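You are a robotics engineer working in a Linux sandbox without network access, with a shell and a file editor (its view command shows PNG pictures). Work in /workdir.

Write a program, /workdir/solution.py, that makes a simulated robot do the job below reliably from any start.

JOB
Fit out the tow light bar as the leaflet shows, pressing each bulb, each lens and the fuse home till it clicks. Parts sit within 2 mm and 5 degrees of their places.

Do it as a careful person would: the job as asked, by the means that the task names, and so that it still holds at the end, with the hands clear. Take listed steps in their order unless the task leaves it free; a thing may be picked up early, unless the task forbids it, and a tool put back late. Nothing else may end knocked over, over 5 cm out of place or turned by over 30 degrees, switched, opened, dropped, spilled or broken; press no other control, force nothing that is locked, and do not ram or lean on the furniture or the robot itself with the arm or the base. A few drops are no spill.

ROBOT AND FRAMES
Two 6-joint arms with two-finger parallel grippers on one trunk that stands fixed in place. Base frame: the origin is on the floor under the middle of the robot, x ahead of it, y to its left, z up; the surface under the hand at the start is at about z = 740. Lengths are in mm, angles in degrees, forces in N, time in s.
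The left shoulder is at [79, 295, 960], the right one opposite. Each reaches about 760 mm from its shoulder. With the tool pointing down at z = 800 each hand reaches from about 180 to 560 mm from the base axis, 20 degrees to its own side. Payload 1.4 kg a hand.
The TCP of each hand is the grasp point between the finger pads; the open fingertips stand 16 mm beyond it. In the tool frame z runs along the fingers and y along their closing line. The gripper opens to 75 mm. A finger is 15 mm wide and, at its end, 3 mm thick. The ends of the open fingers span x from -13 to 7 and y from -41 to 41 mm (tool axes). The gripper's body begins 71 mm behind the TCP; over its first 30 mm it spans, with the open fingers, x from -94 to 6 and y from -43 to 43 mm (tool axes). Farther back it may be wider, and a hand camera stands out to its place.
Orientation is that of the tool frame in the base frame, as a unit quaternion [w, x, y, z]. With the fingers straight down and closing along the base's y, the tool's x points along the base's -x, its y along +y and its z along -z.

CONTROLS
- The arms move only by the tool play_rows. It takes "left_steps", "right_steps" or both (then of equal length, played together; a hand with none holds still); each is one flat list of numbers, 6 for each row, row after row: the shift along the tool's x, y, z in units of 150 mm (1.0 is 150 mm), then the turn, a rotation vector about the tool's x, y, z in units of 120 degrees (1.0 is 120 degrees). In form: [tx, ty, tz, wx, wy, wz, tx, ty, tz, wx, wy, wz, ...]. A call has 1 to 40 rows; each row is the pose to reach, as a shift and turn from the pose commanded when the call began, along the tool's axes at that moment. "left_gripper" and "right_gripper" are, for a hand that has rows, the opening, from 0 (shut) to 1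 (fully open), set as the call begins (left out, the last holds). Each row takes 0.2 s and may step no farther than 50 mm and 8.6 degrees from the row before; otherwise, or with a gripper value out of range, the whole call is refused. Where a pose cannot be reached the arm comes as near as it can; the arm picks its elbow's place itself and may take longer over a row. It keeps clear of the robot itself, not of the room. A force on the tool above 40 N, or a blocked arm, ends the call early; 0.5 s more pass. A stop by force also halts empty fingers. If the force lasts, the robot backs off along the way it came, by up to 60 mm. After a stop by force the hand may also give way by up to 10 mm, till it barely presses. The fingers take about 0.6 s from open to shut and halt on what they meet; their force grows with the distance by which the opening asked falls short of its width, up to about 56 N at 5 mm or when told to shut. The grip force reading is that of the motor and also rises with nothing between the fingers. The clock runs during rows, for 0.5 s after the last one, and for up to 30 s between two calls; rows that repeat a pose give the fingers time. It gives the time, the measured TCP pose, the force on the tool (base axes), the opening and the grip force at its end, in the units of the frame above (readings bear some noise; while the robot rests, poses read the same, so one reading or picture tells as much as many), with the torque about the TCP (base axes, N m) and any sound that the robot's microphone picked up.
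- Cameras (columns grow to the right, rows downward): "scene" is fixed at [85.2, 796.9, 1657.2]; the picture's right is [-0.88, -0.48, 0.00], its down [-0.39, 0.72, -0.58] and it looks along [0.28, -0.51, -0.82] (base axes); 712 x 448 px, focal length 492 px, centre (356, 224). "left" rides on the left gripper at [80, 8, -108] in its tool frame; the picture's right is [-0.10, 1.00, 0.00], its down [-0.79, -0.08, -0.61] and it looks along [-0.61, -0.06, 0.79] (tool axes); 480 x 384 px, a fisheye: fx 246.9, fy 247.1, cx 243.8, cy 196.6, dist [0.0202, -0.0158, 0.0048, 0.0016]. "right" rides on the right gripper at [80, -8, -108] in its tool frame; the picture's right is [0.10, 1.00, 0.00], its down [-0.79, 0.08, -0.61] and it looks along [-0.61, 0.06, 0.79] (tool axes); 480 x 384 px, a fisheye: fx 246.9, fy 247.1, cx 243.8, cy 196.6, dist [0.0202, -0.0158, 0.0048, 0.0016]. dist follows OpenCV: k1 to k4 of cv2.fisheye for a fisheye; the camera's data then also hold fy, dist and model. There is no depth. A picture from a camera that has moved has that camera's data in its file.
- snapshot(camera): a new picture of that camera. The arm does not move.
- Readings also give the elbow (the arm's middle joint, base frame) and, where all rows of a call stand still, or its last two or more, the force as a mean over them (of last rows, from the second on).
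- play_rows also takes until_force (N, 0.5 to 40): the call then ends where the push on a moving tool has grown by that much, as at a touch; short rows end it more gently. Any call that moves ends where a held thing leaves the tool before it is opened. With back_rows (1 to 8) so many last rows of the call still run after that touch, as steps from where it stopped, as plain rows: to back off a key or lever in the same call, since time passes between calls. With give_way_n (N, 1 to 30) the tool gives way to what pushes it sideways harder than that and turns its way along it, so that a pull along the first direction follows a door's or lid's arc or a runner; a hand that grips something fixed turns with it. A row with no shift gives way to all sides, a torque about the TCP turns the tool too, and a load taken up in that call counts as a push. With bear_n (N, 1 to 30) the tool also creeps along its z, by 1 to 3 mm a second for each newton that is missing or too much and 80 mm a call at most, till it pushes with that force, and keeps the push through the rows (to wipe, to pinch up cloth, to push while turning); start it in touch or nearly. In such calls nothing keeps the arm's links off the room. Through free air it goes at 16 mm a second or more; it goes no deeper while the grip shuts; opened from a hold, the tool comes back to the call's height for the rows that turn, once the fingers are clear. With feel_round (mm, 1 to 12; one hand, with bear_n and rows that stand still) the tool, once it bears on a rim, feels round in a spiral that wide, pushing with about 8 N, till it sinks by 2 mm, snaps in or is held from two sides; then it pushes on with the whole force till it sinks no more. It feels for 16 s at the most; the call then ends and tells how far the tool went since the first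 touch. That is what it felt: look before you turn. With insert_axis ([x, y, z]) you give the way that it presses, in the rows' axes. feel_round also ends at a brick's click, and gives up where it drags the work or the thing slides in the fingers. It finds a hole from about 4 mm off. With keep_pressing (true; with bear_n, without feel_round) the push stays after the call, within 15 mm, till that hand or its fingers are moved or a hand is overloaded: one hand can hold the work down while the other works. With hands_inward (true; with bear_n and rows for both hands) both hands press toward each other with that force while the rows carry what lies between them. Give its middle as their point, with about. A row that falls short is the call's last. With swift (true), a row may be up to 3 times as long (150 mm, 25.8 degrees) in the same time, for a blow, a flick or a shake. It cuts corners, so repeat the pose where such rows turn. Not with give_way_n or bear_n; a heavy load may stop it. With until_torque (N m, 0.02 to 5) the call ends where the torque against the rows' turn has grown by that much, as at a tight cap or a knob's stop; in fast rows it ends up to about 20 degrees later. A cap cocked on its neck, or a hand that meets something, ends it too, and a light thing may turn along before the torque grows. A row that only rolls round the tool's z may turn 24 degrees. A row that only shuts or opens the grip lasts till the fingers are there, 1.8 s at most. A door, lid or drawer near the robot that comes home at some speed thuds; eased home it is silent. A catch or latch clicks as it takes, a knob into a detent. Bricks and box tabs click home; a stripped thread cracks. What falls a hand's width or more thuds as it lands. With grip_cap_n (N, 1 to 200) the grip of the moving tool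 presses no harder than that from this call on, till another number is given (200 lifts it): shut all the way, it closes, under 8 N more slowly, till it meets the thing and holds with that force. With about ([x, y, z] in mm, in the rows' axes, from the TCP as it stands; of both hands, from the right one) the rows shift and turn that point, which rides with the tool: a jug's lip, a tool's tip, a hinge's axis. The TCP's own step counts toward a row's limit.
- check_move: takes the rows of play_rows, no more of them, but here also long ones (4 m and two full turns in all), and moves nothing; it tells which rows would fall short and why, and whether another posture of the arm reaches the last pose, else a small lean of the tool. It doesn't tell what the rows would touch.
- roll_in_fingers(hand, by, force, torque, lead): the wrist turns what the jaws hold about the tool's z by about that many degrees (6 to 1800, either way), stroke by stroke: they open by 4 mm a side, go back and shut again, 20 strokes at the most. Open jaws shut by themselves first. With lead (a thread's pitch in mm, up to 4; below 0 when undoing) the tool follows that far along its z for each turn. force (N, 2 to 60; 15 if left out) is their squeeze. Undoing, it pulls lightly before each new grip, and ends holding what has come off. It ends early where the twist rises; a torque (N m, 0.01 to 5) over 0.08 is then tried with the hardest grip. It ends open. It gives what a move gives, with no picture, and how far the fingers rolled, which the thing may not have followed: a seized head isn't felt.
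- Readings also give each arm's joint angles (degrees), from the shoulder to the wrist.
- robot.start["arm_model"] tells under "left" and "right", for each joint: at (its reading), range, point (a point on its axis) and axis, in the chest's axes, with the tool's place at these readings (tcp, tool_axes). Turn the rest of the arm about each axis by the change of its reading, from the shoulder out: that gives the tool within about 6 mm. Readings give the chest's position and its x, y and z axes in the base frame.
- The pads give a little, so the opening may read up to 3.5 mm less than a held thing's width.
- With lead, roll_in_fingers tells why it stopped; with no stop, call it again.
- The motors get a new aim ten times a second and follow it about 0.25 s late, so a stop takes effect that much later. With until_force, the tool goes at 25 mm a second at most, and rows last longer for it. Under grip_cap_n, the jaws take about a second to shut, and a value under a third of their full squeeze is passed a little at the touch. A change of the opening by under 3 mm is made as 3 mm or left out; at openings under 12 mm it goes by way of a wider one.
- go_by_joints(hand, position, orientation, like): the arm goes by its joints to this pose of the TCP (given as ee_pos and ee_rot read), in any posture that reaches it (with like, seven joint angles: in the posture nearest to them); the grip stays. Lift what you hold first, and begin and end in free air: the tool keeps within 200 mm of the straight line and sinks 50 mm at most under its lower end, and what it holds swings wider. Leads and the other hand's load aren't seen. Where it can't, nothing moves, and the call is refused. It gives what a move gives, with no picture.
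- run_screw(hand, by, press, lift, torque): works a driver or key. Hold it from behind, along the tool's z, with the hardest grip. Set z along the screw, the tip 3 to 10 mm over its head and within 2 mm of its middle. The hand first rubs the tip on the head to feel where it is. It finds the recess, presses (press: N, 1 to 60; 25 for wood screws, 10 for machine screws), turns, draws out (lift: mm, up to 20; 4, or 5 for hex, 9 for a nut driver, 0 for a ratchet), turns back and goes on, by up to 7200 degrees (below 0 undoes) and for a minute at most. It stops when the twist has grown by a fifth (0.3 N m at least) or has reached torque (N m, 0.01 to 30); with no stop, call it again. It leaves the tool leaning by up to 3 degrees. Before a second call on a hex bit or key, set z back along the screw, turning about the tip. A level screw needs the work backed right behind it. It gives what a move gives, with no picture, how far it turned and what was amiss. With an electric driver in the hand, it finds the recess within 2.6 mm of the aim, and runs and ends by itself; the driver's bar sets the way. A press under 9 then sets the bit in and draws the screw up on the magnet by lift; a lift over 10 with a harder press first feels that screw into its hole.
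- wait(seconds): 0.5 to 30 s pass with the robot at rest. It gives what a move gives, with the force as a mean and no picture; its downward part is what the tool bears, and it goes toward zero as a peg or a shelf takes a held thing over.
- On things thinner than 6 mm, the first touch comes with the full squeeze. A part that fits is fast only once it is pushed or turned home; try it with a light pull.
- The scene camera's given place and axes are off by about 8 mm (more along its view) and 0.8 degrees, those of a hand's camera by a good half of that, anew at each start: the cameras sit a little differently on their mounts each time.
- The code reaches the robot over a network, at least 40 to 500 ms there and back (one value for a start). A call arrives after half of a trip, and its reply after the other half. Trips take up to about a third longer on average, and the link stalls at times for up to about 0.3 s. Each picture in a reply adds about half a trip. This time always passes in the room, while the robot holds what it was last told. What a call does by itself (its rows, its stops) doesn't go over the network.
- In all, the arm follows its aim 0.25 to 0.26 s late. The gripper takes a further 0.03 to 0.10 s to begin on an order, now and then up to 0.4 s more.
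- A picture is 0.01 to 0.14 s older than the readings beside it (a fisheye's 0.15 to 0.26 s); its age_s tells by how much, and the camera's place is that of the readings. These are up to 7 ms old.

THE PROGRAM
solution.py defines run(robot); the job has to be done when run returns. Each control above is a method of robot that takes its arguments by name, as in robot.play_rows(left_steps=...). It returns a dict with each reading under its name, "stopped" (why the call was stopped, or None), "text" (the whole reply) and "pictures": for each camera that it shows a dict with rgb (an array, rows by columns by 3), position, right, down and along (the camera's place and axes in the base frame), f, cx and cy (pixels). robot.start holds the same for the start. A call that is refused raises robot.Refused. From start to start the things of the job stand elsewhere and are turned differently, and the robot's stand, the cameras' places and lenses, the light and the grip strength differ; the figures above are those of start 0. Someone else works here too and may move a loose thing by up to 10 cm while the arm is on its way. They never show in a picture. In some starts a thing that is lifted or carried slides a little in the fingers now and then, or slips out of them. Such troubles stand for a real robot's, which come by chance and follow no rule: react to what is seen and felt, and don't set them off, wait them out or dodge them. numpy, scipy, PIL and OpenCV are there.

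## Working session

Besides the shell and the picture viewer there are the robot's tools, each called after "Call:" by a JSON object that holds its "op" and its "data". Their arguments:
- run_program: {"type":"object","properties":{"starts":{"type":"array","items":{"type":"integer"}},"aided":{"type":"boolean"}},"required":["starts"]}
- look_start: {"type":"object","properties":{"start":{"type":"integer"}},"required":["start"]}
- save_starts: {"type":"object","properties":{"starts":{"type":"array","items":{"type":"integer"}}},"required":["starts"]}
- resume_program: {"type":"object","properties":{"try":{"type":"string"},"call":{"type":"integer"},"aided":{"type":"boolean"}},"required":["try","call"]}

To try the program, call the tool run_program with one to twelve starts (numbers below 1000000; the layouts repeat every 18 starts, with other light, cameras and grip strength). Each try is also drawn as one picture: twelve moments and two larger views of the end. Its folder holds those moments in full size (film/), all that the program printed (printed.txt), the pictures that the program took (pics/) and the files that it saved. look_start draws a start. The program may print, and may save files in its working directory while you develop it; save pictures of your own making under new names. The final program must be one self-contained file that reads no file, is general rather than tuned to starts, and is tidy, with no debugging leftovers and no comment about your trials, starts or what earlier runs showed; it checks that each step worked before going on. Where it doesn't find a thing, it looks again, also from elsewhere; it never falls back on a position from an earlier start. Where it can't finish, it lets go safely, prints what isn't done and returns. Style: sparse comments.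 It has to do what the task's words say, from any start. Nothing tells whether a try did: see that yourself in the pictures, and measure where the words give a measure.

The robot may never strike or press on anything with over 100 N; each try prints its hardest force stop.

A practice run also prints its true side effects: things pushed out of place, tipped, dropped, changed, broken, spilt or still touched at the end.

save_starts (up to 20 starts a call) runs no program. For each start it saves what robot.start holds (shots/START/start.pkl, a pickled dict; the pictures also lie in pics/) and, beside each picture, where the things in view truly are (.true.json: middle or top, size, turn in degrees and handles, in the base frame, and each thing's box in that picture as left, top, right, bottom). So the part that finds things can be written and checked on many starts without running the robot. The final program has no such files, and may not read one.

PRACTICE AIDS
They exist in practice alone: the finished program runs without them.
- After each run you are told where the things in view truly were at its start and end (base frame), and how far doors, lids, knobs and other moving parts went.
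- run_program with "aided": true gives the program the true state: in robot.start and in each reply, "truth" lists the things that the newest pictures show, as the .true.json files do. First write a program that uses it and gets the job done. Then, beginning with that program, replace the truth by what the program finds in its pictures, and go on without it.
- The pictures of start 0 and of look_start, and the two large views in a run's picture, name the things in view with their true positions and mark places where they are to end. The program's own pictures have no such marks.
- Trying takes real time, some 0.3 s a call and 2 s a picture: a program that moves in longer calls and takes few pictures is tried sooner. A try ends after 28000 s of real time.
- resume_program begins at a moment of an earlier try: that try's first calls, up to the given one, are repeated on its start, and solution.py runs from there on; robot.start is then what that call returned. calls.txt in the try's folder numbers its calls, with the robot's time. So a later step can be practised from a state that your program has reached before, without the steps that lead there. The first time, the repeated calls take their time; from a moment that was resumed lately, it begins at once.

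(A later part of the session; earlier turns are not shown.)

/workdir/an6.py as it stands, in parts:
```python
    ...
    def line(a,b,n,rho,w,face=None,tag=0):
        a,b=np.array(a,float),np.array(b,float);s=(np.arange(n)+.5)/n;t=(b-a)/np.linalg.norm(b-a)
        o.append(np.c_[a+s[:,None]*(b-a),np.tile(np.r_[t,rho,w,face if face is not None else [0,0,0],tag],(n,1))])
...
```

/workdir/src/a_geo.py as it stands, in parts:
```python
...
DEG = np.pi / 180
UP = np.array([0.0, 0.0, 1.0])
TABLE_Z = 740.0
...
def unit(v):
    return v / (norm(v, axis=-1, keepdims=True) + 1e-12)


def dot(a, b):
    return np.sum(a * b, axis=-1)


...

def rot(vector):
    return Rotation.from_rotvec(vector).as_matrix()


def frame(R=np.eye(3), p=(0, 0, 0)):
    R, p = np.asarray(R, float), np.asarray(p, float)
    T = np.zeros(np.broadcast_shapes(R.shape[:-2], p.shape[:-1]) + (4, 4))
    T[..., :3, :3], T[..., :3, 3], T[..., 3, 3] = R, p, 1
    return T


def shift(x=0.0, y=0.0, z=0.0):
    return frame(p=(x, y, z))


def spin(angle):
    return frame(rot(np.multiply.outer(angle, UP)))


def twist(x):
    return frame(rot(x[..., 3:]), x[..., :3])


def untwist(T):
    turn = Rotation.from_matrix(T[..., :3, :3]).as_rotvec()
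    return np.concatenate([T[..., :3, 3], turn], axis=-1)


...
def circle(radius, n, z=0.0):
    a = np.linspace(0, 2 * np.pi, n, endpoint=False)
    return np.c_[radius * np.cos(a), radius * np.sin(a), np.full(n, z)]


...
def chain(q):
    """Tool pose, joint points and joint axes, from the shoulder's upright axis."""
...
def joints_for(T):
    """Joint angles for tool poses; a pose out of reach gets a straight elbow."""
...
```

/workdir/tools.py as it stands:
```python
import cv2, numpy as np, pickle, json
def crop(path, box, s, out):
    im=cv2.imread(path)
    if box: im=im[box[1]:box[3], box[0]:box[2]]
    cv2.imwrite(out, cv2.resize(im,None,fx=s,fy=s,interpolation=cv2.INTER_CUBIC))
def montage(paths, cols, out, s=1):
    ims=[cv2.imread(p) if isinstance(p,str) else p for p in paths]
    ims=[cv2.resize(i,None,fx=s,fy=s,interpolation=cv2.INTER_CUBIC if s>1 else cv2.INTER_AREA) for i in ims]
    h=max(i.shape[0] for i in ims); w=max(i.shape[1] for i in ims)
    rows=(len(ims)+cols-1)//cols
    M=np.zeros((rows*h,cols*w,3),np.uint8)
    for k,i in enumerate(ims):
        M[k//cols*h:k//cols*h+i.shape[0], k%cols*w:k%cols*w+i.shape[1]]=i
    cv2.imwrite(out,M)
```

```bash
cd /workdir; cat > src/b_view.py <<'EOF'


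# ------------------------------------------------------------------ vision

GREY = np.array([0.4, 0.45, 0.15])
COOL = np.array([0.0, 0.3, 0.7])


class View:
    """A fisheye picture and the pose that it was taken from."""

    def __init__(self, picture, pose):
        self.rgb = cv2.GaussianBlur(picture["rgb"].astype(np.float32), (0, 0), 0.6)
        self.focal = np.array([picture["f"], picture["fy"]])
        self.centre = np.array([picture["cx"], picture["cy"]])
        self.dist = np.r_[np.asarray(picture["dist"])[::-1], 1.0]
        self.pose = pose
        rows, columns = np.indices(self.rgb.shape[:2])
        self.free = (np.hypot(columns - self.centre[0], rows - self.centre[1]) < 262).astype(np.uint8)

    def pixels(self, points, pose=np.eye(4)):
        """Where points, given in the frame of a pose, show in the picture."""
        T = inv(self.pose) @ pose
        local = points @ T[:3, :3].T + T[:3, 3]
        off = norm(local[..., :2], axis=-1) + 1e-9
        angle = np.arctan2(off, local[..., 2])
        scale = angle * np.polyval(self.dist, angle ** 2) / off
        return local[..., :2] * scale[..., None] * self.focal + self.centre

    def rays(self, pixels):
        flat = (pixels - self.centre) / self.focal
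        bent = norm(flat, axis=-1, keepdims=True) + 1e-9
        angle = bent
        for _ in range(4):
            angle = bent / np.polyval(self.dist, angle ** 2)
        return np.concatenate([flat / bent * np.sin(angle), np.cos(angle)], -1) @ self.pose[:3, :3].T

    def on_level(self, pixels, z):
        rays, eye = self.rays(pixels), self.pose[:3, 3]
        return eye + rays * (z - eye[2]) / np.minimum(rays[..., 2:], -1e-3)

    def eye(self, pose):
        return (inv(pose) @ self.pose[:, 3])[:3]

    def colours(self, pixels):
        return sample(self.rgb, pixels, cv2.INTER_CUBIC)

    def is_free(self, pixels):
        return sample(self.free, pixels, cv2.INTER_NEAREST) > 0

    def cover(self, points, pose, margin):
        """Marks the convex outline of something in the foreground as hiding what is behind."""
        hull = cv2.convexHull(self.pixels(points, pose).round().astype(np.int32))
        cv2.fillConvexPoly(self.free, hull, 0)
        cv2.polylines(self.free, [hull], True, 0, 2 * margin + 1)


def sample(image, pixels, method):
    grid = pixels.reshape(-1, pixels.shape[-2] if pixels.ndim > 2 else 1, 2).astype(np.float32)
    if not grid.size:
        return np.zeros(pixels.shape[:-1] + image.shape[2:])
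    return cv2.remap(image, grid, None, method).reshape(pixels.shape[:-1] + image.shape[2:])


# An edge sample is a row: its point, the direction across it, and the mix of
# red, green and blue that rises in that direction.

def creases(points, tangents, mix, radius=0.0, face=(0, 0, 0)):
    extra = np.r_[mix, radius, face]
    return np.c_[points, tangents, np.tile(extra, (len(points), 1))]


def straight(a, b, n, mix, **more):
    a, b = np.array(a, float), np.array(b, float)
    points = a + (b - a) * (np.arange(n)[:, None] + 0.5) / n
    return creases(points, np.tile(unit(b - a), (n, 1)), mix, **more)


def round_crease(centre, radius, n, mix, sense=1, bead=0.0):
    ring = circle(1.0, n)
    return creases(centre + radius * ring, sense * np.cross(UP, ring), mix, bead)


def seen_from(eye, table):
    """Edge samples of creases and round beads."""
    points, face = table[:, :3], table[:, 10:13]
    across = unit(np.cross(points - eye, table[:, 3:6]))
    facing = dot(unit(eye - points), face) >= 0.1 * norm(face, axis=1)
    return np.c_[points + across * table[:, 9:10], across, table[:, 6:9]][facing]


def silhouette(eye, points, mix, spacing=2.0):
    """Edge samples round the outline of a convex body."""
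    ahead = unit(points.mean(axis=0) - eye)
    across = np.linalg.svd(ahead[None])[2][1:]
    flat = (points - eye) @ across.T / ((points - eye) @ ahead)[:, None]
    hull = points[cv2.convexHull(1000 * flat.astype(np.float32), returnPoints=False).ravel()]
    steps = np.roll(hull, -1, axis=0) - hull
    lengths = norm(np.cross(steps, ahead), axis=1)
    ends = np.cumsum(lengths)
    at = np.arange(spacing / 2, ends[-1], spacing)
    side = np.searchsorted(ends, at)
    found = hull[side] + steps[side] * (1 - (ends[side] - at) / lengths[side])[:, None]
    out = unit(np.cross(found - eye, steps[side]))
    out *= np.sign(dot(out, found - points.mean(axis=0)))[:, None]
    return np.c_[found, out, np.tile(mix, (len(found), 1))]


def find_edges(view, pose, edges, reach, least):
    """Offsets in pixels to the real edges, their slopes by the pose, and which were found."""
    points, across = edges[:, :3], edges[:, 3:6]
    size = norm(points - view.eye(pose), axis=1, keepdims=True) / view.focal[0]
    steps = np.arange(-reach - 1, reach + 1.01, 0.5)
    lines = view.pixels(points[:, None] + (across * size)[:, None] * steps[:, None], pose)
    profile = dot(view.colours(lines), edges[:, None, 6:9])
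    rise, steps = profile[:, 2:] - profile[:, :-2], steps[1:-1]
    best = np.argmax((rise * (1 - 0.3 * np.abs(steps) / reach))[:, 1:-1], axis=1) + 1
    each = np.arange(len(edges))
    before, peak, after = rise[each, best - 1], rise[each, best], rise[each, best + 1]
    offset = steps[best] + 0.25 * (after - before) / np.maximum(2 * peak - before - after, 1e-3)
    found = (peak > least) & (peak >= np.maximum(before, after)) & view.is_free(lines[each, best + 1])
    return np.where(found, offset, 0), np.c_[across, np.cross(points, across)] / size, found


class Fit:
    """Moves a pose, held by a prior, till its outline lies on the edges in the views."""

    def __init__(self, views, pose, outline, sigma, reaches, least=8.0):
        prior = np.diag(1 / np.square(sigma))
        start = pose
        for reach in reaches:
            parts = [find_edges(view, pose, outline(view, pose), reach, least) for view in views]
            offset, slope, found = (np.concatenate(part) for part in zip(*parts))
            offset, slope = offset[found], slope[found]
            drift, step = untwist(inv(start) @ pose), np.zeros(6)
            for scale in np.geomspace(reach / 2, 0.25 + reach / 12, 5):
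                weight = 1 / (1 + ((offset - slope @ step) / scale) ** 2) / (0.5 + reach / 4) ** 2
                self.information = slope.T @ (slope * weight[:, None])
                step = np.linalg.solve(self.information + prior, slope.T @ (weight * offset) - prior @ drift)
            pose = pose @ twist(step)
        self.pose = pose
        self.hits = int(np.sum(np.abs(offset - slope @ step) < 0.7))
        self.share = self.hits / max(len(found), 1)
        self.spread = np.sqrt(np.diag(inv(self.information + prior)))
EOF
cat > src/c_bar.py <<'EOF'


# ----------------------------------------------------------------- the bar

PITCH, BAR_TOP, SOCKET_TOP, RING_Z = 85.0, 40.0, 54.9, 43.0
BAR_X, BAR_Y = (-48.3, 37.3), (-279.4, 229.8)
HOLDER = np.array([0.0, -244.8, 54.8])
SOCKETS = np.array([[0, (i - 2) * PITCH, 0] for i in range(5)], float)


def bar_creases():
    rows = []
    front = dict(face=(-1, 0, 0))
    for i, socket in enumerate(SOCKETS):
        rows += [round_crease(socket + RING_Z * UP, 28.16, 24, GREY, sense, 2.77) for sense in (1, -1)]
        rows.append(round_crease(socket + SOCKET_TOP * UP, 6.98, 12, GREY))
        left = 204.8 - 98.81 * i
        stripe = [(-48.2, left, 33.2), (-48.2, left - 64.3, 33.2), (-48.2, left - 64.3, 18.5), (-48.2, left, 18.5)]
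        rows += [straight(stripe[k], stripe[(k + 1) % 4], 6 - 2 * (k % 2), -COOL, **front) for k in range(4)]
    (near, far), (right, left), z = BAR_X, BAR_Y, BAR_TOP - 3
    rows += [straight((far - 3, right + 8, z), (far - 3, left - 8, z), 50, -COOL, radius=3),
             straight((far - 8, left - 3, z), (near + 8, left - 3, z), 10, -COOL, radius=3, face=(0, -1, 0)),
             straight((near + 8, right + 3, z), (far - 8, right + 3, z), 10, -COOL, radius=3, face=(0, 1, 0))]
    block = HOLDER[:2] + np.array([(-7.5, 17.45), (-7.5, -17.45), (7.5, -17.45), (7.5, 17.45)])
    for a, b in zip(block, np.roll(block, -1, axis=0)):
        out, n = np.cross(np.r_[unit(b - a), 0], UP), int(norm(b - a) / 3.4)
        rows += [straight(np.r_[a, BAR_TOP], np.r_[b, BAR_TOP], n, GREY, face=out),
                 straight(np.r_[a, HOLDER[2]], np.r_[b, HOLDER[2]], n, GREY, face=-out)]
    return np.vstack(rows)


BAR_CREASES = bar_creases()


def fit_bar(view, pose, sigma, reaches, scene=None):
    edges = seen_from(view.eye(pose), BAR_CREASES)
    keep = view.is_free(view.pixels(edges[:, :3], pose)) & (norm(edges[:, :3] - view.eye(pose), axis=1) < 520)
    if scene is not None:
        keep[keep] = scene.shows(edges[keep, :3], view.eye(pose), scene.parts)
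    return Fit([view], pose, lambda *_: edges[keep], sigma, reaches)


def ring_pairs(view):
    """Pairs of neighbouring black rings, best first, from a plan view at their height."""
    cell, xs, ys = 2.0, np.arange(-260, 260, 2.0), np.arange(-700, 700, 2.0)
    grid = np.stack(np.broadcast_arrays(xs[:, None], ys, RING_Z), -1)
    plan = (view.colours(view.pixels(grid)) @ COOL).astype(np.float32)
    radius = cell * np.hypot(*(np.indices((37, 37)) - 18))
    ring = -np.exp(-((radius - 28) / 4) ** 2) - 0.7 * (radius < 9)
    match = cv2.matchTemplate(plan, ring.astype(np.float32), cv2.TM_CCOEFF)
    peaks = np.argwhere(match == cv2.dilate(match, np.ones((21, 21))))
    peaks = peaks[np.argsort(-match[tuple(peaks.T)])[:25]]
    centres, scores = grid[tuple(peaks.T + 18)], match[tuple(peaks.T)]
    pairs = [(min(scores[i], scores[k]), i, k) for i, k in itertools.permutations(range(len(peaks)), 2)
             if 68 < centres[k, 1] - centres[i, 1] < 104 and abs(centres[k, 0] - centres[i, 0]) < 30]
    return [(centres[i], centres[k]) for _, i, k in sorted(pairs, reverse=True)]


def search_bar(view):
    """The best fit of the bar when the view's pose is only roughly known."""
    eye, guesses = view.pose[:3, 3], [np.eye(4)]
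    for a, b in ring_pairs(view)[:3]:
        a, b = (eye + (p - eye) * PITCH / norm(b - a) for p in (a, b))
        turn = spin(np.arctan2(a[0] - b[0], b[1] - a[1]))
        guesses += [shift(*a) @ turn @ shift(*-(socket + RING_Z * UP)) for socket in SOCKETS[:4]]
    sigma = [10, 10, 10, 0.05, 0.05, 0.05]
    best = max((fit_bar(view, guess, sigma, (8, 5, 3, 2)) for guess in guesses), key=lambda fit: fit.hits)
    return fit_bar(view, best.pose, sigma, (4, 3, 2, 1.5, 1.5))
EOF
cat > src/d_model.py <<'EOF'


# ------------------------------------------------------------- calibration

def read_pose(reading, side):
    w, x, y, z = reading[side + "_ee_rot"]
    return frame(Rotation.from_quat([x, y, z, w]).as_matrix(), reading[side + "_ee_pos"])


def gravity_torques(pose, points, axes):
    centres = [(points[..., 1, :] + points[..., 2, :]) / 2, (points[..., 2, :] + points[..., 3, :]) / 2,
               points[..., 4, :], pose[..., :3, 3] - 110 * pose[..., :3, 2] - 40 * pose[..., :3, 0]]
    torques = 0
    for centre, mass, joints in zip(centres, (1.2, 1.0, 0.4, 0.8), (2, 3, 4, 6)):
        moment = np.cross(centre[..., None, :] - points, -0.00981 * mass * UP)
        torques = torques + dot(axes, moment) * (np.arange(6) < joints)
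    return torques


class ArmModel:
    """Where tool and camera truly are for given joint readings, learnt from sightings of the bar."""

    # Base twist, joint offsets, sag per N m, twist of the camera's mount.
    SIGMA = np.r_[200, 400, 10, 0.015, 0.015, 0.15, 0, [0.04] * 5, 0, 0.002, 0.002, 0.005, 0.005, 0,
                  3, 3, 3, 0.008, 0.008, 0.008]
    PLAY = 0.12 * DEG

    def __init__(self, start, side):
        joints = np.array(start["arm_model"][side]["point"]) + start["chest position"]
        self.base = shift(joints[0, 0], joints[0, 1], joints[1, 2])
        picture = start["pictures"][side]
        axes = Rotation.from_matrix(np.c_[picture["right"], picture["down"], picture["along"]]).as_matrix()
        self.given_mount = inv(read_pose(start, side)) @ frame(axes, picture["position"])
        self.guess = shift(-550, 0, -TABLE_Z) @ self.base
        self.values = np.zeros(len(self.SIGMA))
        self.sightings = []

    def placed(self, values=None):
        return self.guess @ twist((self.values if values is None else values)[..., :6])

    def mount(self, values=None):
        return self.given_mount @ twist((self.values if values is None else values)[..., 18:])

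    def errors(self, q, values=None):
        values = self.values if values is None else values
        return values[..., 6:12] + values[..., 12:18] * gravity_torques(*chain(q))

    def tool(self, q, values=None):
        return self.placed(values) @ chain(q + self.errors(q, values))[0]

    def joints(self, pose):
        """The joint readings at which the tool truly has this pose."""
        true = joints_for(inv(self.placed()) @ pose)
        return true - self.errors(true - self.errors(true))

    def jacobian(self, q, point):
        base = self.placed()
        local = jacobian(q + self.errors(q), (inv(base) @ np.r_[point, 1])[:3])
        return np.kron(np.eye(2), base[:3, :3]) @ local

    def learn(self, q, camera, information):
        play = self.jacobian(q, np.zeros(3)) * self.PLAY
        noise = 4 * inv(information + 1e-6 * np.eye(6)) + play @ play.T + np.diag([0.1] * 3 + [1e-6] * 3)
        self.sightings.append((q, inv(camera), np.linalg.cholesky(inv(noise)).T))
        qs, seen, whiten = (np.array(column) for column in zip(*self.sightings))
        probes = np.vstack([0 * self.SIGMA, np.diag(self.SIGMA * 1e-4)])
        for _ in range(4):
            values = (self.values + probes)[:, None]
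            gap = self.tool(qs, values) @ self.mount(values) @ seen
            gap = untwist(gap.reshape(-1, 4, 4)).reshape(len(probes), -1, 6)
            misfit = np.einsum("nij,knj->kni", whiten, gap)
            misfit /= np.sqrt(1 + np.sum(misfit[0] ** 2, axis=1, keepdims=True) / 40)
            slope = (misfit[1:] - misfit[0]).reshape(len(self.SIGMA), -1) * 1e4
            drift = self.values / np.maximum(self.SIGMA, 1e-9)
            step = np.linalg.solve(slope @ slope.T + np.eye(len(slope)), -slope @ misfit[0].ravel() - drift)
            self.values = self.values + step * self.SIGMA
EOF
cat > dev.py <<'EOF'
import glob,pickle,time,sys
from tools import *
for f in sorted(glob.glob('/workdir/src/[a-y]_*.py')): exec(compile(open(f).read(),f,'exec'))
np.set_printoptions(linewidth=220,suppress=True,precision=2)
def load(p): return pickle.load(open(p,'rb'))
def canvas(v,s=2): 
    return cv2.resize(v.rgb[...,::-1].clip(0,255).astype(np.uint8),None,fx=s,fy=s,interpolation=cv2.INTER_CUBIC)
def dots(im,u,c,s=2,r=1):
    for p in u:
        if np.all(np.abs(p)<2000): cv2.circle(im,(int((p[0]+.5)*s*16-8),int((p[1]+.5)*s*16-8)),int(r*16),c,-1,cv2.LINE_AA,4)
EOF
sed -i 's/^def twist(x):/def twist(x):/' src/a_geo.py
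python - <<'EOF'
import re
s=open('/workdir/src/a_geo.py').read()
s=s.replace("""def rot(vector):
    return Rotation.from_rotvec(vector).as_matrix()
""","""def rot(vector):
    vector = np.asarray(vector, float)
    return Rotation.from_rotvec(vector.reshape(-1, 3)).as_matrix().reshape(vector.shape + (3,))
""")
s=s.replace("""    turn = Rotation.from_matrix(T[..., :3, :3]).as_rotvec()
    return np.concatenate([T[..., :3, 3], turn], axis=-1)""","""    turn = Rotation.from_matrix(T[..., :3, :3].reshape(-1, 3, 3)).as_rotvec()
    return np.concatenate([T[..., :3, 3], turn.reshape(T.shape[:-2] + (3,))], axis=-1)""")
open('/workdir/src/a_geo.py','w').write(s)
s=open('/workdir/src/d_model.py').read()
s=s.replace("""            gap = self.tool(qs, values) @ self.mount(values) @ seen
            gap = untwist(gap.reshape(-1, 4, 4)).reshape(len(probes), -1, 6)
""","""            gap = untwist(self.tool(qs, values) @ self.mount(values) @ seen)
""")
open('/workdir/src/d_model.py','w').write(s)
EOF
cat > t2.py <<'EOF'
from dev import *
out={}
for st in (3,6):
    L=load(f'runs/006_start{st}/log.pkl');S=L[0][1]
    for h in ('left','right'):
        m=ArmModel(S,h)
        shots=[(S['pictures'][h],S)]+[(l[2]['pictures'][h],l[3]) for l in L if l[0]=='snap' and l[1]==h]
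        for k,(p,r) in enumerate(shots):
            q=joints_for(inv(m.base)@read_pose(r,h));v=View(p,m.tool(q)@m.mount());t=time.time()
            v.free[290:]=0
            cv2.fillPoly(v.free,[np.array([[175,165],[70,290],[190,380]]),np.array([[300,165],[420,290],[290,380]])],0)
            f=search_bar(v);t1=time.time()
            cam=inv(f.pose)@v.pose
            d=untwist(inv(v.pose)@cam)
            if f.hits>60 and f.share>.45: m.learn(q,cam,f.information)
            if st==3 and h=='left' or k in(0,1,2,8,12,20): print(st,h,k,f.hits,round(f.share,2),d[:3],d[3:]/DEG,'%.2f %.2f'%(t1-t,time.time()-t1))
        print(m.values[:3],m.values[3:18]/DEG,m.values[18:21],m.values[21:]/DEG)
        out[st,h]=m
pickle.dump({k:(m.values,m.given_mount) for k,m in out.items()},open('cal.pkl','wb'))
EOF
python t2.py
```

```text
3 left 0 210 0.69 [15.55 19.4  28.2 ] [-2.72  3.14  1.71] 0.09 0.00
3 left 1 238 0.64 [-0.92 -1.82  8.18] [ 0.06 -0.28 -1.01] 0.11 0.00
3 left 2 208 0.71 [0.57 1.41 1.18] [ 0.17  0.23 -0.13] 0.09 0.00
3 left 3 203 0.74 [1.05 3.36 0.04] [ 0.33 -0.12 -0.13] 0.08 0.00
3 left 4 384 0.77 [ 1.02 -1.29  0.83] [-0.2  -0.21  0.02] 0.11 0.00
3 left 5 334 0.73 [-1.15 -1.54 -0.24] [-0.18 -0.09  0.26] 0.11 0.00
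3 left 6 271 0.7 [-0.54  1.48  1.07] [ 0.33  0.08 -0.08] 0.09 0.00
3 left 7 262 0.69 [ 1.48 -2.41 -0.35] [-0.4   0.05  0.07] 0.09 0.00
3 left 8 308 0.71 [-0.19 -0.62 -0.44] [ 0.16  0.16 -0.  ] 0.10 0.00
3 left 9 181 0.72 [-0.33 -0.79  0.47] [-0.05  0.07 -0.23] 0.07 0.00
3 left 10 286 0.64 [ 0.01 -0.16  0.85] [-0.13 -0.14  0.11] 0.10 0.00
3 left 11 213 0.77 [ 0.17  0.68 -1.6 ] [0.01 0.02 0.06] 0.08 0.00
3 left 12 266 0.69 [ 0.32  0.01 -0.26] [ 0.07 -0.05 -0.  ] 0.09 0.00
3 left 13 212 0.7 [-0.96  1.05  1.7 ] [ 0.26 -0.08 -0.21] 0.08 0.00
3 left 14 114 0.69 [-0.76 -0.49 -0.12] [-0.11 -0.19  0.02] 0.07 0.00
3 left 15 217 0.69 [-0.6   0.2  -1.27] [-0.02 -0.07 -0.03] 0.09 0.00
3 left 16 265 0.73 [-0.16 -0.38 -1.22] [ 0.01  0.17 -0.01] 0.09 0.00
3 left 17 281 0.69 [-0.24 -0.34  0.12] [-0.05  0.14  0.14] 0.09 0.01
3 left 18 307 0.68 [ 0.09 -0.25 -0.52] [-0.13 -0.08 -0.06] 0.10 0.01
3 left 19 46 0.1 [ -90.3  -100.73 -210.08] [-3.52  2.47 -0.88] 0.09 0.00
3 left 20 225 0.66 [ 0.17 -0.04 -0.  ] [0.01 0.08 0.12] 0.08 0.01
3 left 21 290 0.72 [-1.54  0.31  0.45] [-0.09  0.2   0.14] 0.10 0.01
3 left 22 311 0.69 [-0.74 -0.38  0.28] [ 0.12  0.38 -0.  ] 0.10 0.01
3 left 23 318 0.66 [-0.61  0.24  0.13] [ 0.08 -0.21 -0.04] 0.10 0.01
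3 left 24 315 0.65 [ 0.64 -0.44  0.14] [-0.04 -0.01 -0.1 ] 0.10 0.01
[37.37 11.22 -3.03] [-0.02 -0.3  -1.12  0.   -0.1   0.24  0.38  4.09 -1.37  0.    0.03  0.02  0.01  0.21  0.  ] [ 4.58 -2.95  0.57] [-0.08  0.17 -0.23]
3 right 0 175 0.71 [ 8.07 31.02 27.54] [-0.89 -1.93 -1.1 ] 0.08 0.00
3 right 1 90 0.42 [ -65.25  -55.19 -140.58] [1.7  0.07 1.73] 0.07 0.00
3 right 2 264 0.62 [6.29 3.39 2.73] [ 1.29 -0.17  0.14] 0.09 0.00
3 right 8 291 0.66 [-0.02 -0.97  0.57] [-0.12  0.12  0.11] 0.11 0.00
3 right 12 301 0.65 [ 0.57  0.04 -0.59] [-0.09 -0.22 -0.05] 0.10 0.00
3 right 20 239 0.63 [-0.33 -1.28  0.68] [-0.27  0.07  0.05] 0.10 0.01
[51.06 18.17 -2.98] [ 0.21 -0.63  0.26  0.    0.3  -0.71 -1.73 -1.84  1.23  0.    0.06  0.04  0.08  0.27  0.  ] [ 2.33  2.49 -2.97] [-0.32  0.17  0.04]
6 left 0 171 0.7 [10.   -8.91 -4.72] [ 0.49  0.67 -1.68] 0.07 0.00
6 left 1 205 0.61 [3.63 2.6  3.98] [-1.02 -1.07 -0.28] 0.09 0.00
6 left 2 197 0.65 [ 0.99 -2.68  2.88] [-0.73 -0.02  0.15] 0.08 0.00
6 left 8 279 0.69 [-0.37  0.12  0.61] [0.1  0.01 0.17] 0.10 0.00
6 left 12 246 0.66 [ 2.01 -0.44  0.9 ] [ 0.   -0.37  0.04] 0.09 0.00
6 left 20 145 0.62 [-0.57 -0.36  0.47] [-0.05  0.2   0.2 ] 0.08 0.01
[-8.82 15.41 -3.78] [ 0.27 -0.75  0.69  0.    0.48 -0.69  0.25 -2.08 -0.71  0.    0.06  0.02  0.03  0.17  0.  ] [0.02 1.91 3.  ] [-0.08  0.37  0.26]
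6 right 0 121 0.55 [ 19.12 -15.59  -2.28] [-0.53 -2.72 -1.77] 0.09 0.00
6 right 1 126 0.54 [-1.25  0.23  5.7 ] [ 1.01 -0.6   0.8 ] 0.09 0.00
6 right 2 272 0.6 [ 0.33 -4.84  0.05] [-0.47 -0.08 -0.07] 0.11 0.00
6 right 8 197 0.55 [-0.12 -2.71  0.17] [-0.52  0.25 -0.26] 0.10 0.00
6 right 12 276 0.61 [-0.07  0.19  0.61] [-0.01  0.    0.01] 0.10 0.00
6 right 20 212 0.58 [ 0.87 -2.45  0.21] [-0.39  0.    0.01] 0.10 0.01
[-2.62 17.45 -6.23] [-0.04 -0.41  0.8   0.    1.09 -0.52 -1.35 -2.61  0.96  0.    0.08  0.    0.06  0.18  0.  ] [ 1.21 -5.33 -1.64] [ 0.16 -0.13 -0.12]
```

```bash
cd /workdir; cat > t3.py <<'EOF'
from dev import *
cal=load('cal.pkl')
L=load('runs/007_start3/log.pkl');S=L[0][1]
M={h:ArmModel(S,h) for h in ('left','right')}
for h in M: M[h].values=cal[3,h][0]
def tool(r,h): return M[h].tool(joints_for(inv(M[h].base)@read_pose(r,h)))
VS=[]
for l in L:
    if l[0]=='snap' and l[1]!='scene':
        h=l[1];v=View(l[2]['pictures'][h],inv(tool(l[3],'left'))@tool(l[3],h)@M[h].mount());v.h=h;v.w=l[3]['left_grip_width'];VS.append(v)
if __name__=='__main__':
    for i,v in enumerate(VS): print(i,v.h,v.w,v.pose[:3,3])
    montage([canvas(VS[i])[300:] for i in (7,11,15,17)],2,'v/a.png')
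    montage([canvas(VS[i])[:600] for i in (0,2,3,4,6,18)],3,'v/b.png',.66)
EOF
python t3.py
```

```text
0 right 74.9 [   9.83 -284.13  -77.6 ]
1 right 74.9 [-203.02 -241.25  -80.79]
2 right 74.9 [-326.83  -57.92  -81.22]
3 right 74.9 [-299.11  139.37  -80.09]
4 right 74.9 [ 197.89 -161.06  -79.11]
5 right 74.9 [246.72 -20.19 -78.78]
6 right 74.9 [-312.94  -58.07  -41.62]
7 left 74.9 [  81.16   12.17 -106.06]
8 right 74.9 [-313.13  -58.08  -41.63]
9 left 53.1 [  81.16   12.17 -106.06]
10 right 53.1 [-313.78  -56.18  -41.42]
11 left 38.0 [  81.16   12.17 -106.06]
12 right 38.0 [-313.53  -57.11  -41.76]
13 left 25.1 [  81.16   12.17 -106.06]
14 right 25.1 [-313.33  -57.16  -41.79]
15 left 10.9 [  81.16   12.17 -106.06]
16 right 10.9 [-313.54  -57.27  -41.61]
17 left 0.0 [  81.16   12.17 -106.06]
18 right 0.0 [-313.46  -56.88  -41.49]
19 right 0.0 [  21.35 -269.94  -40.6 ]
20 right 0.0 [  24.73 -275.2    48.14]
21 left 0.0 [  81.16   12.17 -106.06]
22 left 0.0 [  81.16   12.17 -106.06]
23 left 0.0 [  81.16   12.17 -106.06]
24 left 0.0 [  81.16   12.17 -106.06]
25 left 0.0 [  81.16   12.17 -106.06]
26 left 0.0 [  81.16   12.17 -106.06]
```

View /workdir/v/a.png

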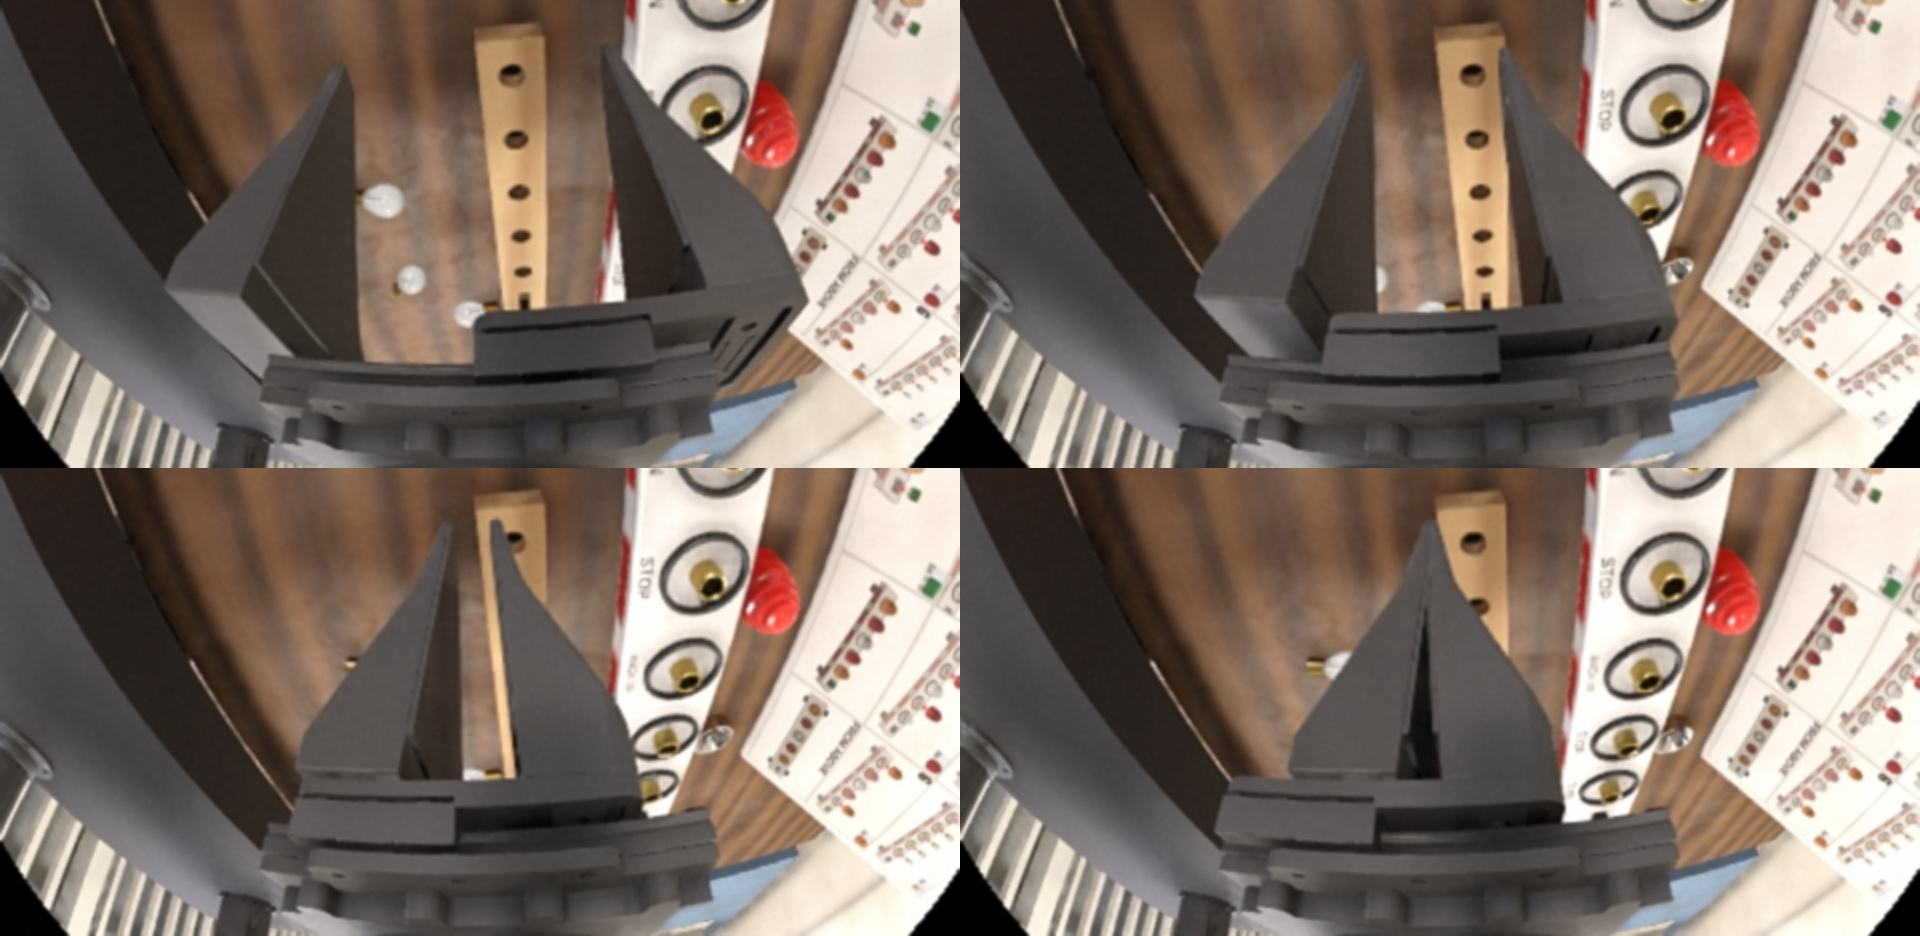

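View /workdir/v/b.png

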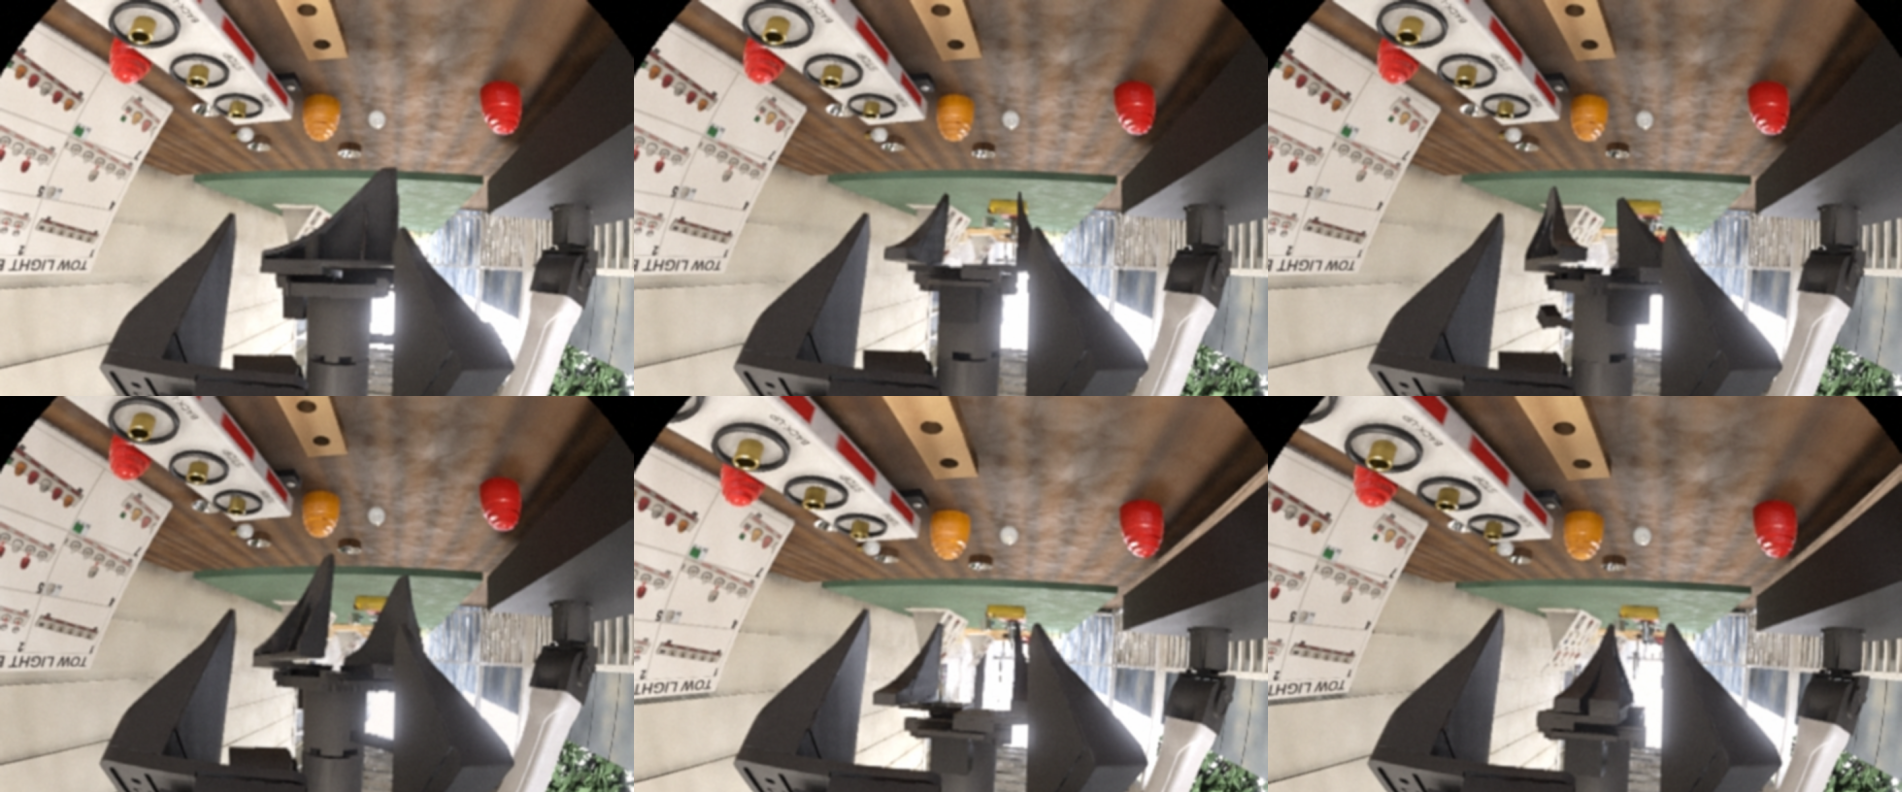

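```bash
cd /workdir; cat >> dev.py <<'EOF'
def ortho(v,o,eu,ev,us,vs,res=.25,step=10,T=np.eye(4)):
    U,Vv=np.meshgrid(np.arange(us[0],us[1],res),np.arange(vs[0],vs[1],res))
    P=np.array(o,float)+U[...,None]*np.array(eu)+Vv[...,None]*np.array(ev)
    im=(255*(v.colours(v.pixels(P,T)).clip(0,255)/255)**.7).astype(np.uint8)[...,::-1].copy();ov=im.copy()
    for u in range(-500,500,step):
        x=int(round((u-us[0])/res));y=int(round((u-vs[0])/res))
        if 0<=x<im.shape[1]: cv2.line(ov,(x,0),(x,im.shape[0]),(0,255,255),1);cv2.putText(im,str(u),(x+2,12),0,.35,(255,255,0))
        if 0<=y<im.shape[0]: cv2.line(ov,(0,y),(im.shape[1],y),(0,255,255),1);cv2.putText(im,str(u),(2,y-2),0,.35,(255,255,0))
    return cv2.addWeighted(im,.8,ov,.2,0)
EOF
python -c "
from t3 import *
a=[ortho(VS[i],(5,0,0),(0,1,0),(0,0,1),(-80,80),(-90,25)) for i in (7,17)]
a+=[ortho(VS[0],(0,-42,0),(1,0,0),(0,0,1),(-110,50),(-130,25))[:620],ortho(VS[19],(0,-10,0),(1,0,0),(0,0,1),(-110,50),(-130,25)),ortho(VS[3],(80,0,0),(.4,.9,0),(0,0,1),(-80,80),(-160,-5)),ortho(VS[20],(0,0,0),(1,0,0),(0,0,1),(-90,120),(-170,25),.33)]
montage(a,3,'v/a.png')
"
```

```text
(no output)
```

View /workdir/v/a.png

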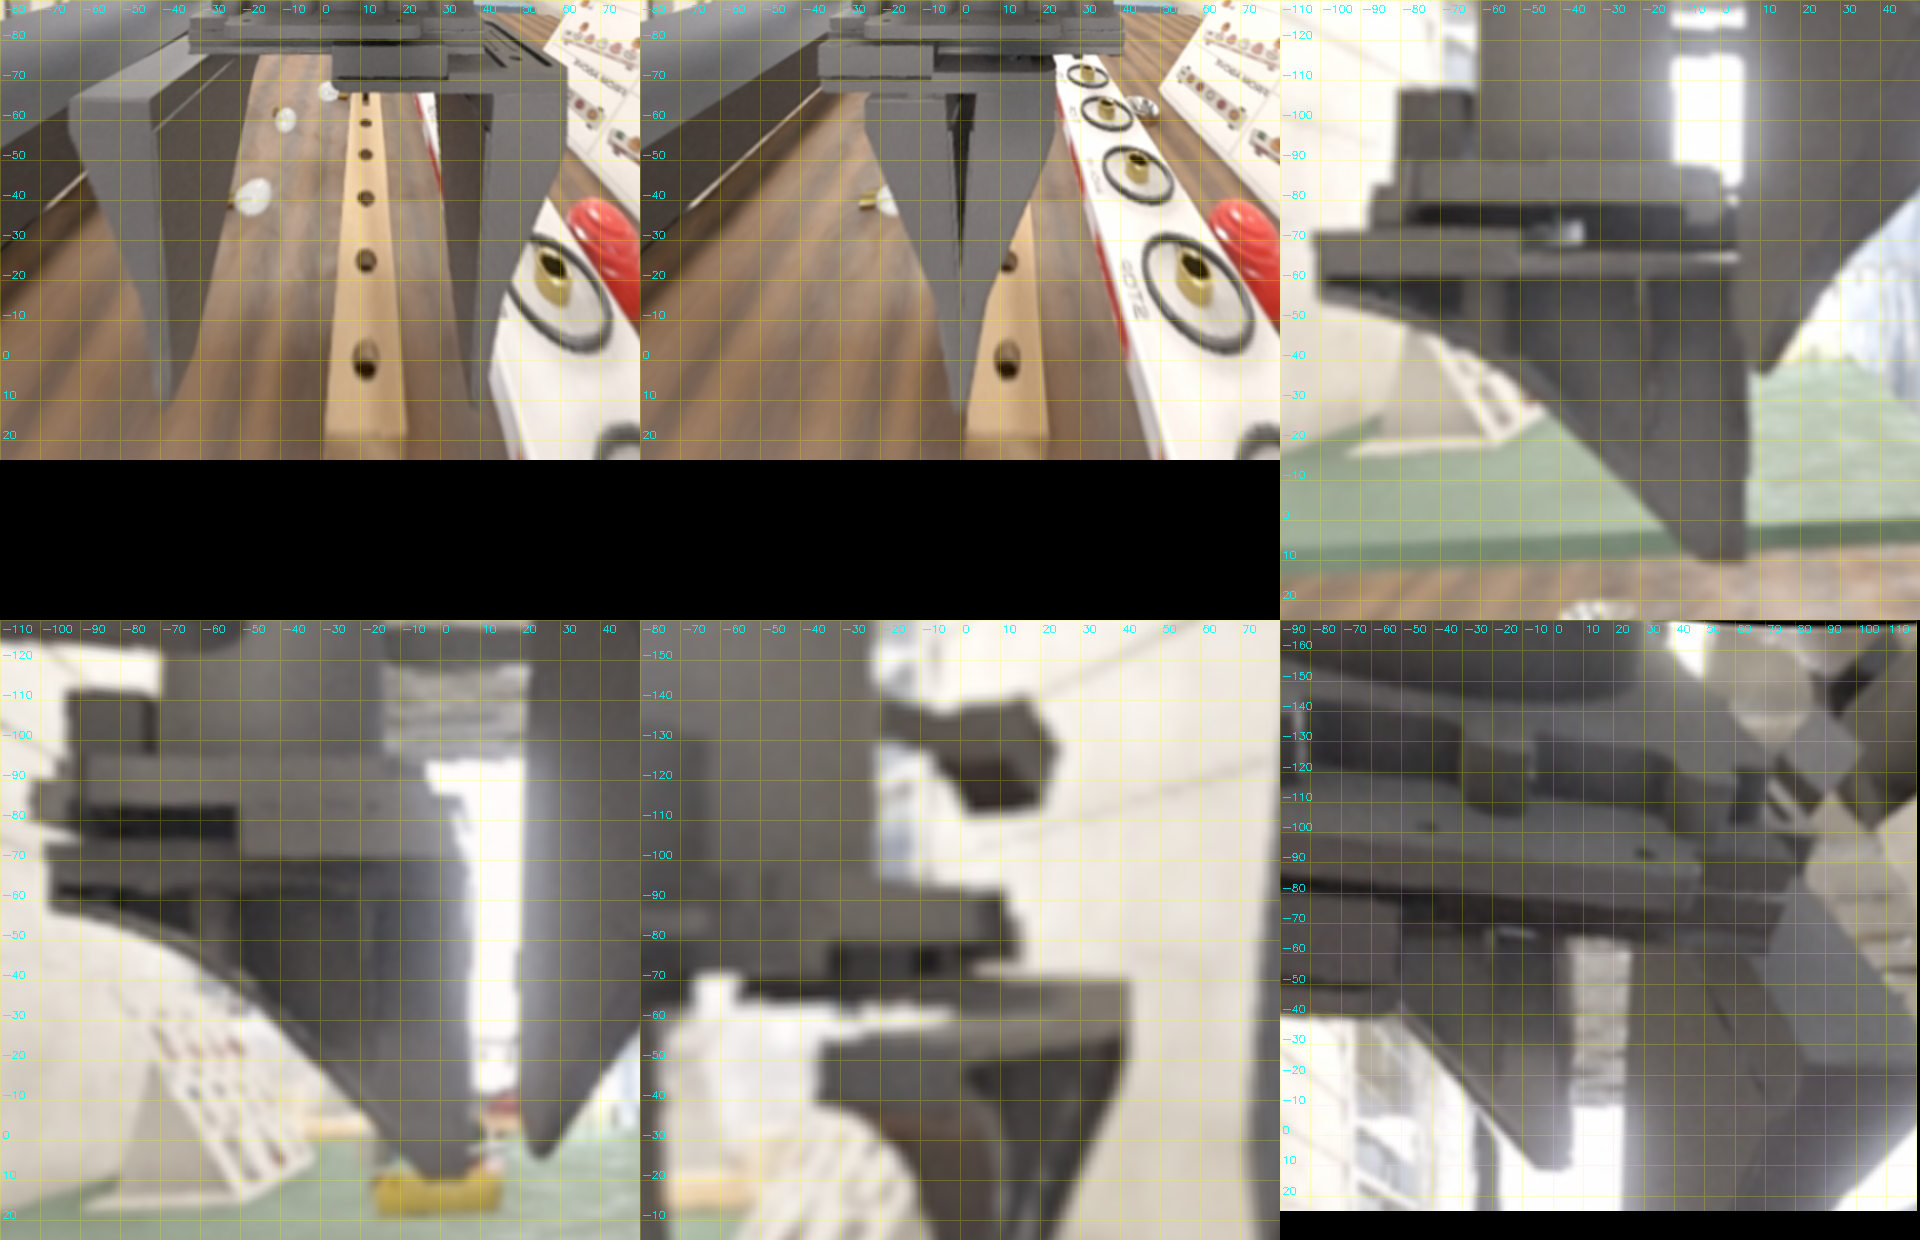

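```bash
cd /workdir; cat > t4.py <<'EOF'
from dev import *
RED=np.array([1.,0,0])
# outer edge of the front face: (thickness, z); far edge of the inner face: (x, z)
P0=dict(xf=6.5,zt=16.,t0=1.5,t1=4.5,t2=7.5,t3=15.,t4=22.,xt=-5.,b1=-14.,b2=-24.,b3=-40.,i=0.06,i0=0.)
def table(P,w):
    rows=[]
    for s in (1,-1):
        o=[(P['xf'],s*(w+t),z) for t,z in ((P['t0'],P['zt']),(P['t1'],5),(P['t2'],-10),(P['t3'],-28),(P['t4'],-44))]
        b=[(x,s*(w+P['i0']+P['i']*(16-z)),z) for x,z in ((P['xt'],P['zt']),(P['b1'],5),(P['b2'],-5),(P['b3'],-20))]
        line=b[::-1]+[(P['xf'],s*(w+P['i0']),P['zt'])]+o
        if s<0: line=line[::-1]
        rows+=[straight(a,c,max(2,int(norm(np.subtract(a,c))/2.5)) if 0 else 5,RED) for a,c in zip(line,line[1:])]
    return np.vstack(rows)
VS=[]
for i in list(range(19))+[36]:
    S=load(f'shots/{i}/start.pkl')
    for h in ('left','right'):
        m=ArmModel(S,h);v=View(S['pictures'][h],m.given_mount);v.w=S[h+'_grip_width']/2;v.T=np.eye(4);v.n=(i,h);VS.append(v)
sig=np.array([4,4,4,.008,.008,.008])
P=dict(P0)
for v in VS:
    out=lambda v,T:seen_from(v.eye(T),table(P,v.w))
    v.T=max((Fit([v],shift(*d),out,sig,(8,5,3,2),5) for d in [(0,0,0),(0,5,0),(0,-5,0),(4,0,3),(-4,0,-3)]),key=lambda f:f.hits).pose
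keys=[k for k in P if k not in('i','i0')];n=len(keys)
for reach in (3,3,2,2,2,1.5,1.5,1.5):
    H=np.zeros((n+6*len(VS),)*2);b=np.zeros(len(H));E=[]
    for i,v in enumerate(VS):
        e0=seen_from(v.eye(v.T),table(P,v.w));off,sl,ok=find_edges(v,v.T,e0,reach,5)
        Jp=np.array([dot(sl[:,:3],table({**P,k:P[k]+1},v.w)[:,:3]-e0[:,:3]) for k in keys]).T
        J=np.c_[Jp,sl][ok];off=off[ok];wt=1/(1+(off/(reach/3))**2)/.25;ix=np.r_[:n,n+6*i:n+6*i+6]
        H[np.ix_(ix,ix)]+=J.T@(J*wt[:,None]);b[ix]+=J.T@(wt*off);E.append(off)
        H[ix[n:],ix[n:]]+=1/sig**2;b[ix[n:]]-=untwist(v.T)/sig**2
    H[range(n),range(n)]+=.3
    x=np.linalg.solve(H,b);P={**P,**{k:P[k]+x[i] for i,k in enumerate(keys)}}
    for i,v in enumerate(VS): v.T=v.T@twist(x[n+6*i:n+6*i+6])
print({k:round(float(x),2) for k,x in P.items()},np.median(np.abs(np.concatenate(E))),np.mean([len(e) for e in E]))
D=np.array([untwist(inv(v.pose)@inv(v.T)@v.pose) for v in VS])*np.r_[1,1,1,[1/DEG]*3]
print(D.mean(0),D.std(0))
cal=load('cal.pkl')
for v,d in zip(VS,D):
    if v.n in cal: print(v.n,d,cal[v.n][0][18:]*np.r_[1,1,1,[1/DEG]*3])
ims=[]
for v in VS[:12:2]:
    im=canvas(v,3);dots(im,v.pixels(table(P,v.w)[:,:3],v.T),(0,255,0),3);ims.append(im[450:850,300:1250])
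montage(ims,2,'v/a.png')
EOF
python t4.py
```

```text
{'xf': 6.65, 'zt': 15.24, 't0': 2.7, 't1': 4.68, 't2': 5.6, 't3': 14.1, 't4': 21.0, 'xt': -5.49, 'b1': -17.44, 'b2': -26.52, 'b3': -39.94, 'i': 0.06, 'i0': 0.0} 0.22669667479095765 13.675
[ 0.55  0.05 -0.14  0.    0.   -0.03] [3.96 3.69 2.7  0.16 0.12 0.28]
(3, 'left') [ 5.09 -0.56 -1.68 -0.13 -0.07  0.  ] [ 4.58 -2.95  0.57 -0.08  0.17 -0.23]
(3, 'right') [-6.52  1.04 -0.04  0.09  0.04  0.08] [ 2.33  2.49 -2.97 -0.32  0.17  0.04]
(6, 'left') [-1.25  3.53 -2.73 -0.06 -0.02  0.04] [ 0.02  1.91  3.   -0.08  0.37  0.26]
(6, 'right') [ 1.84 -2.89 -0.75 -0.06  0.01 -0.17] [ 1.21 -5.33 -1.64  0.16 -0.13 -0.12]
```

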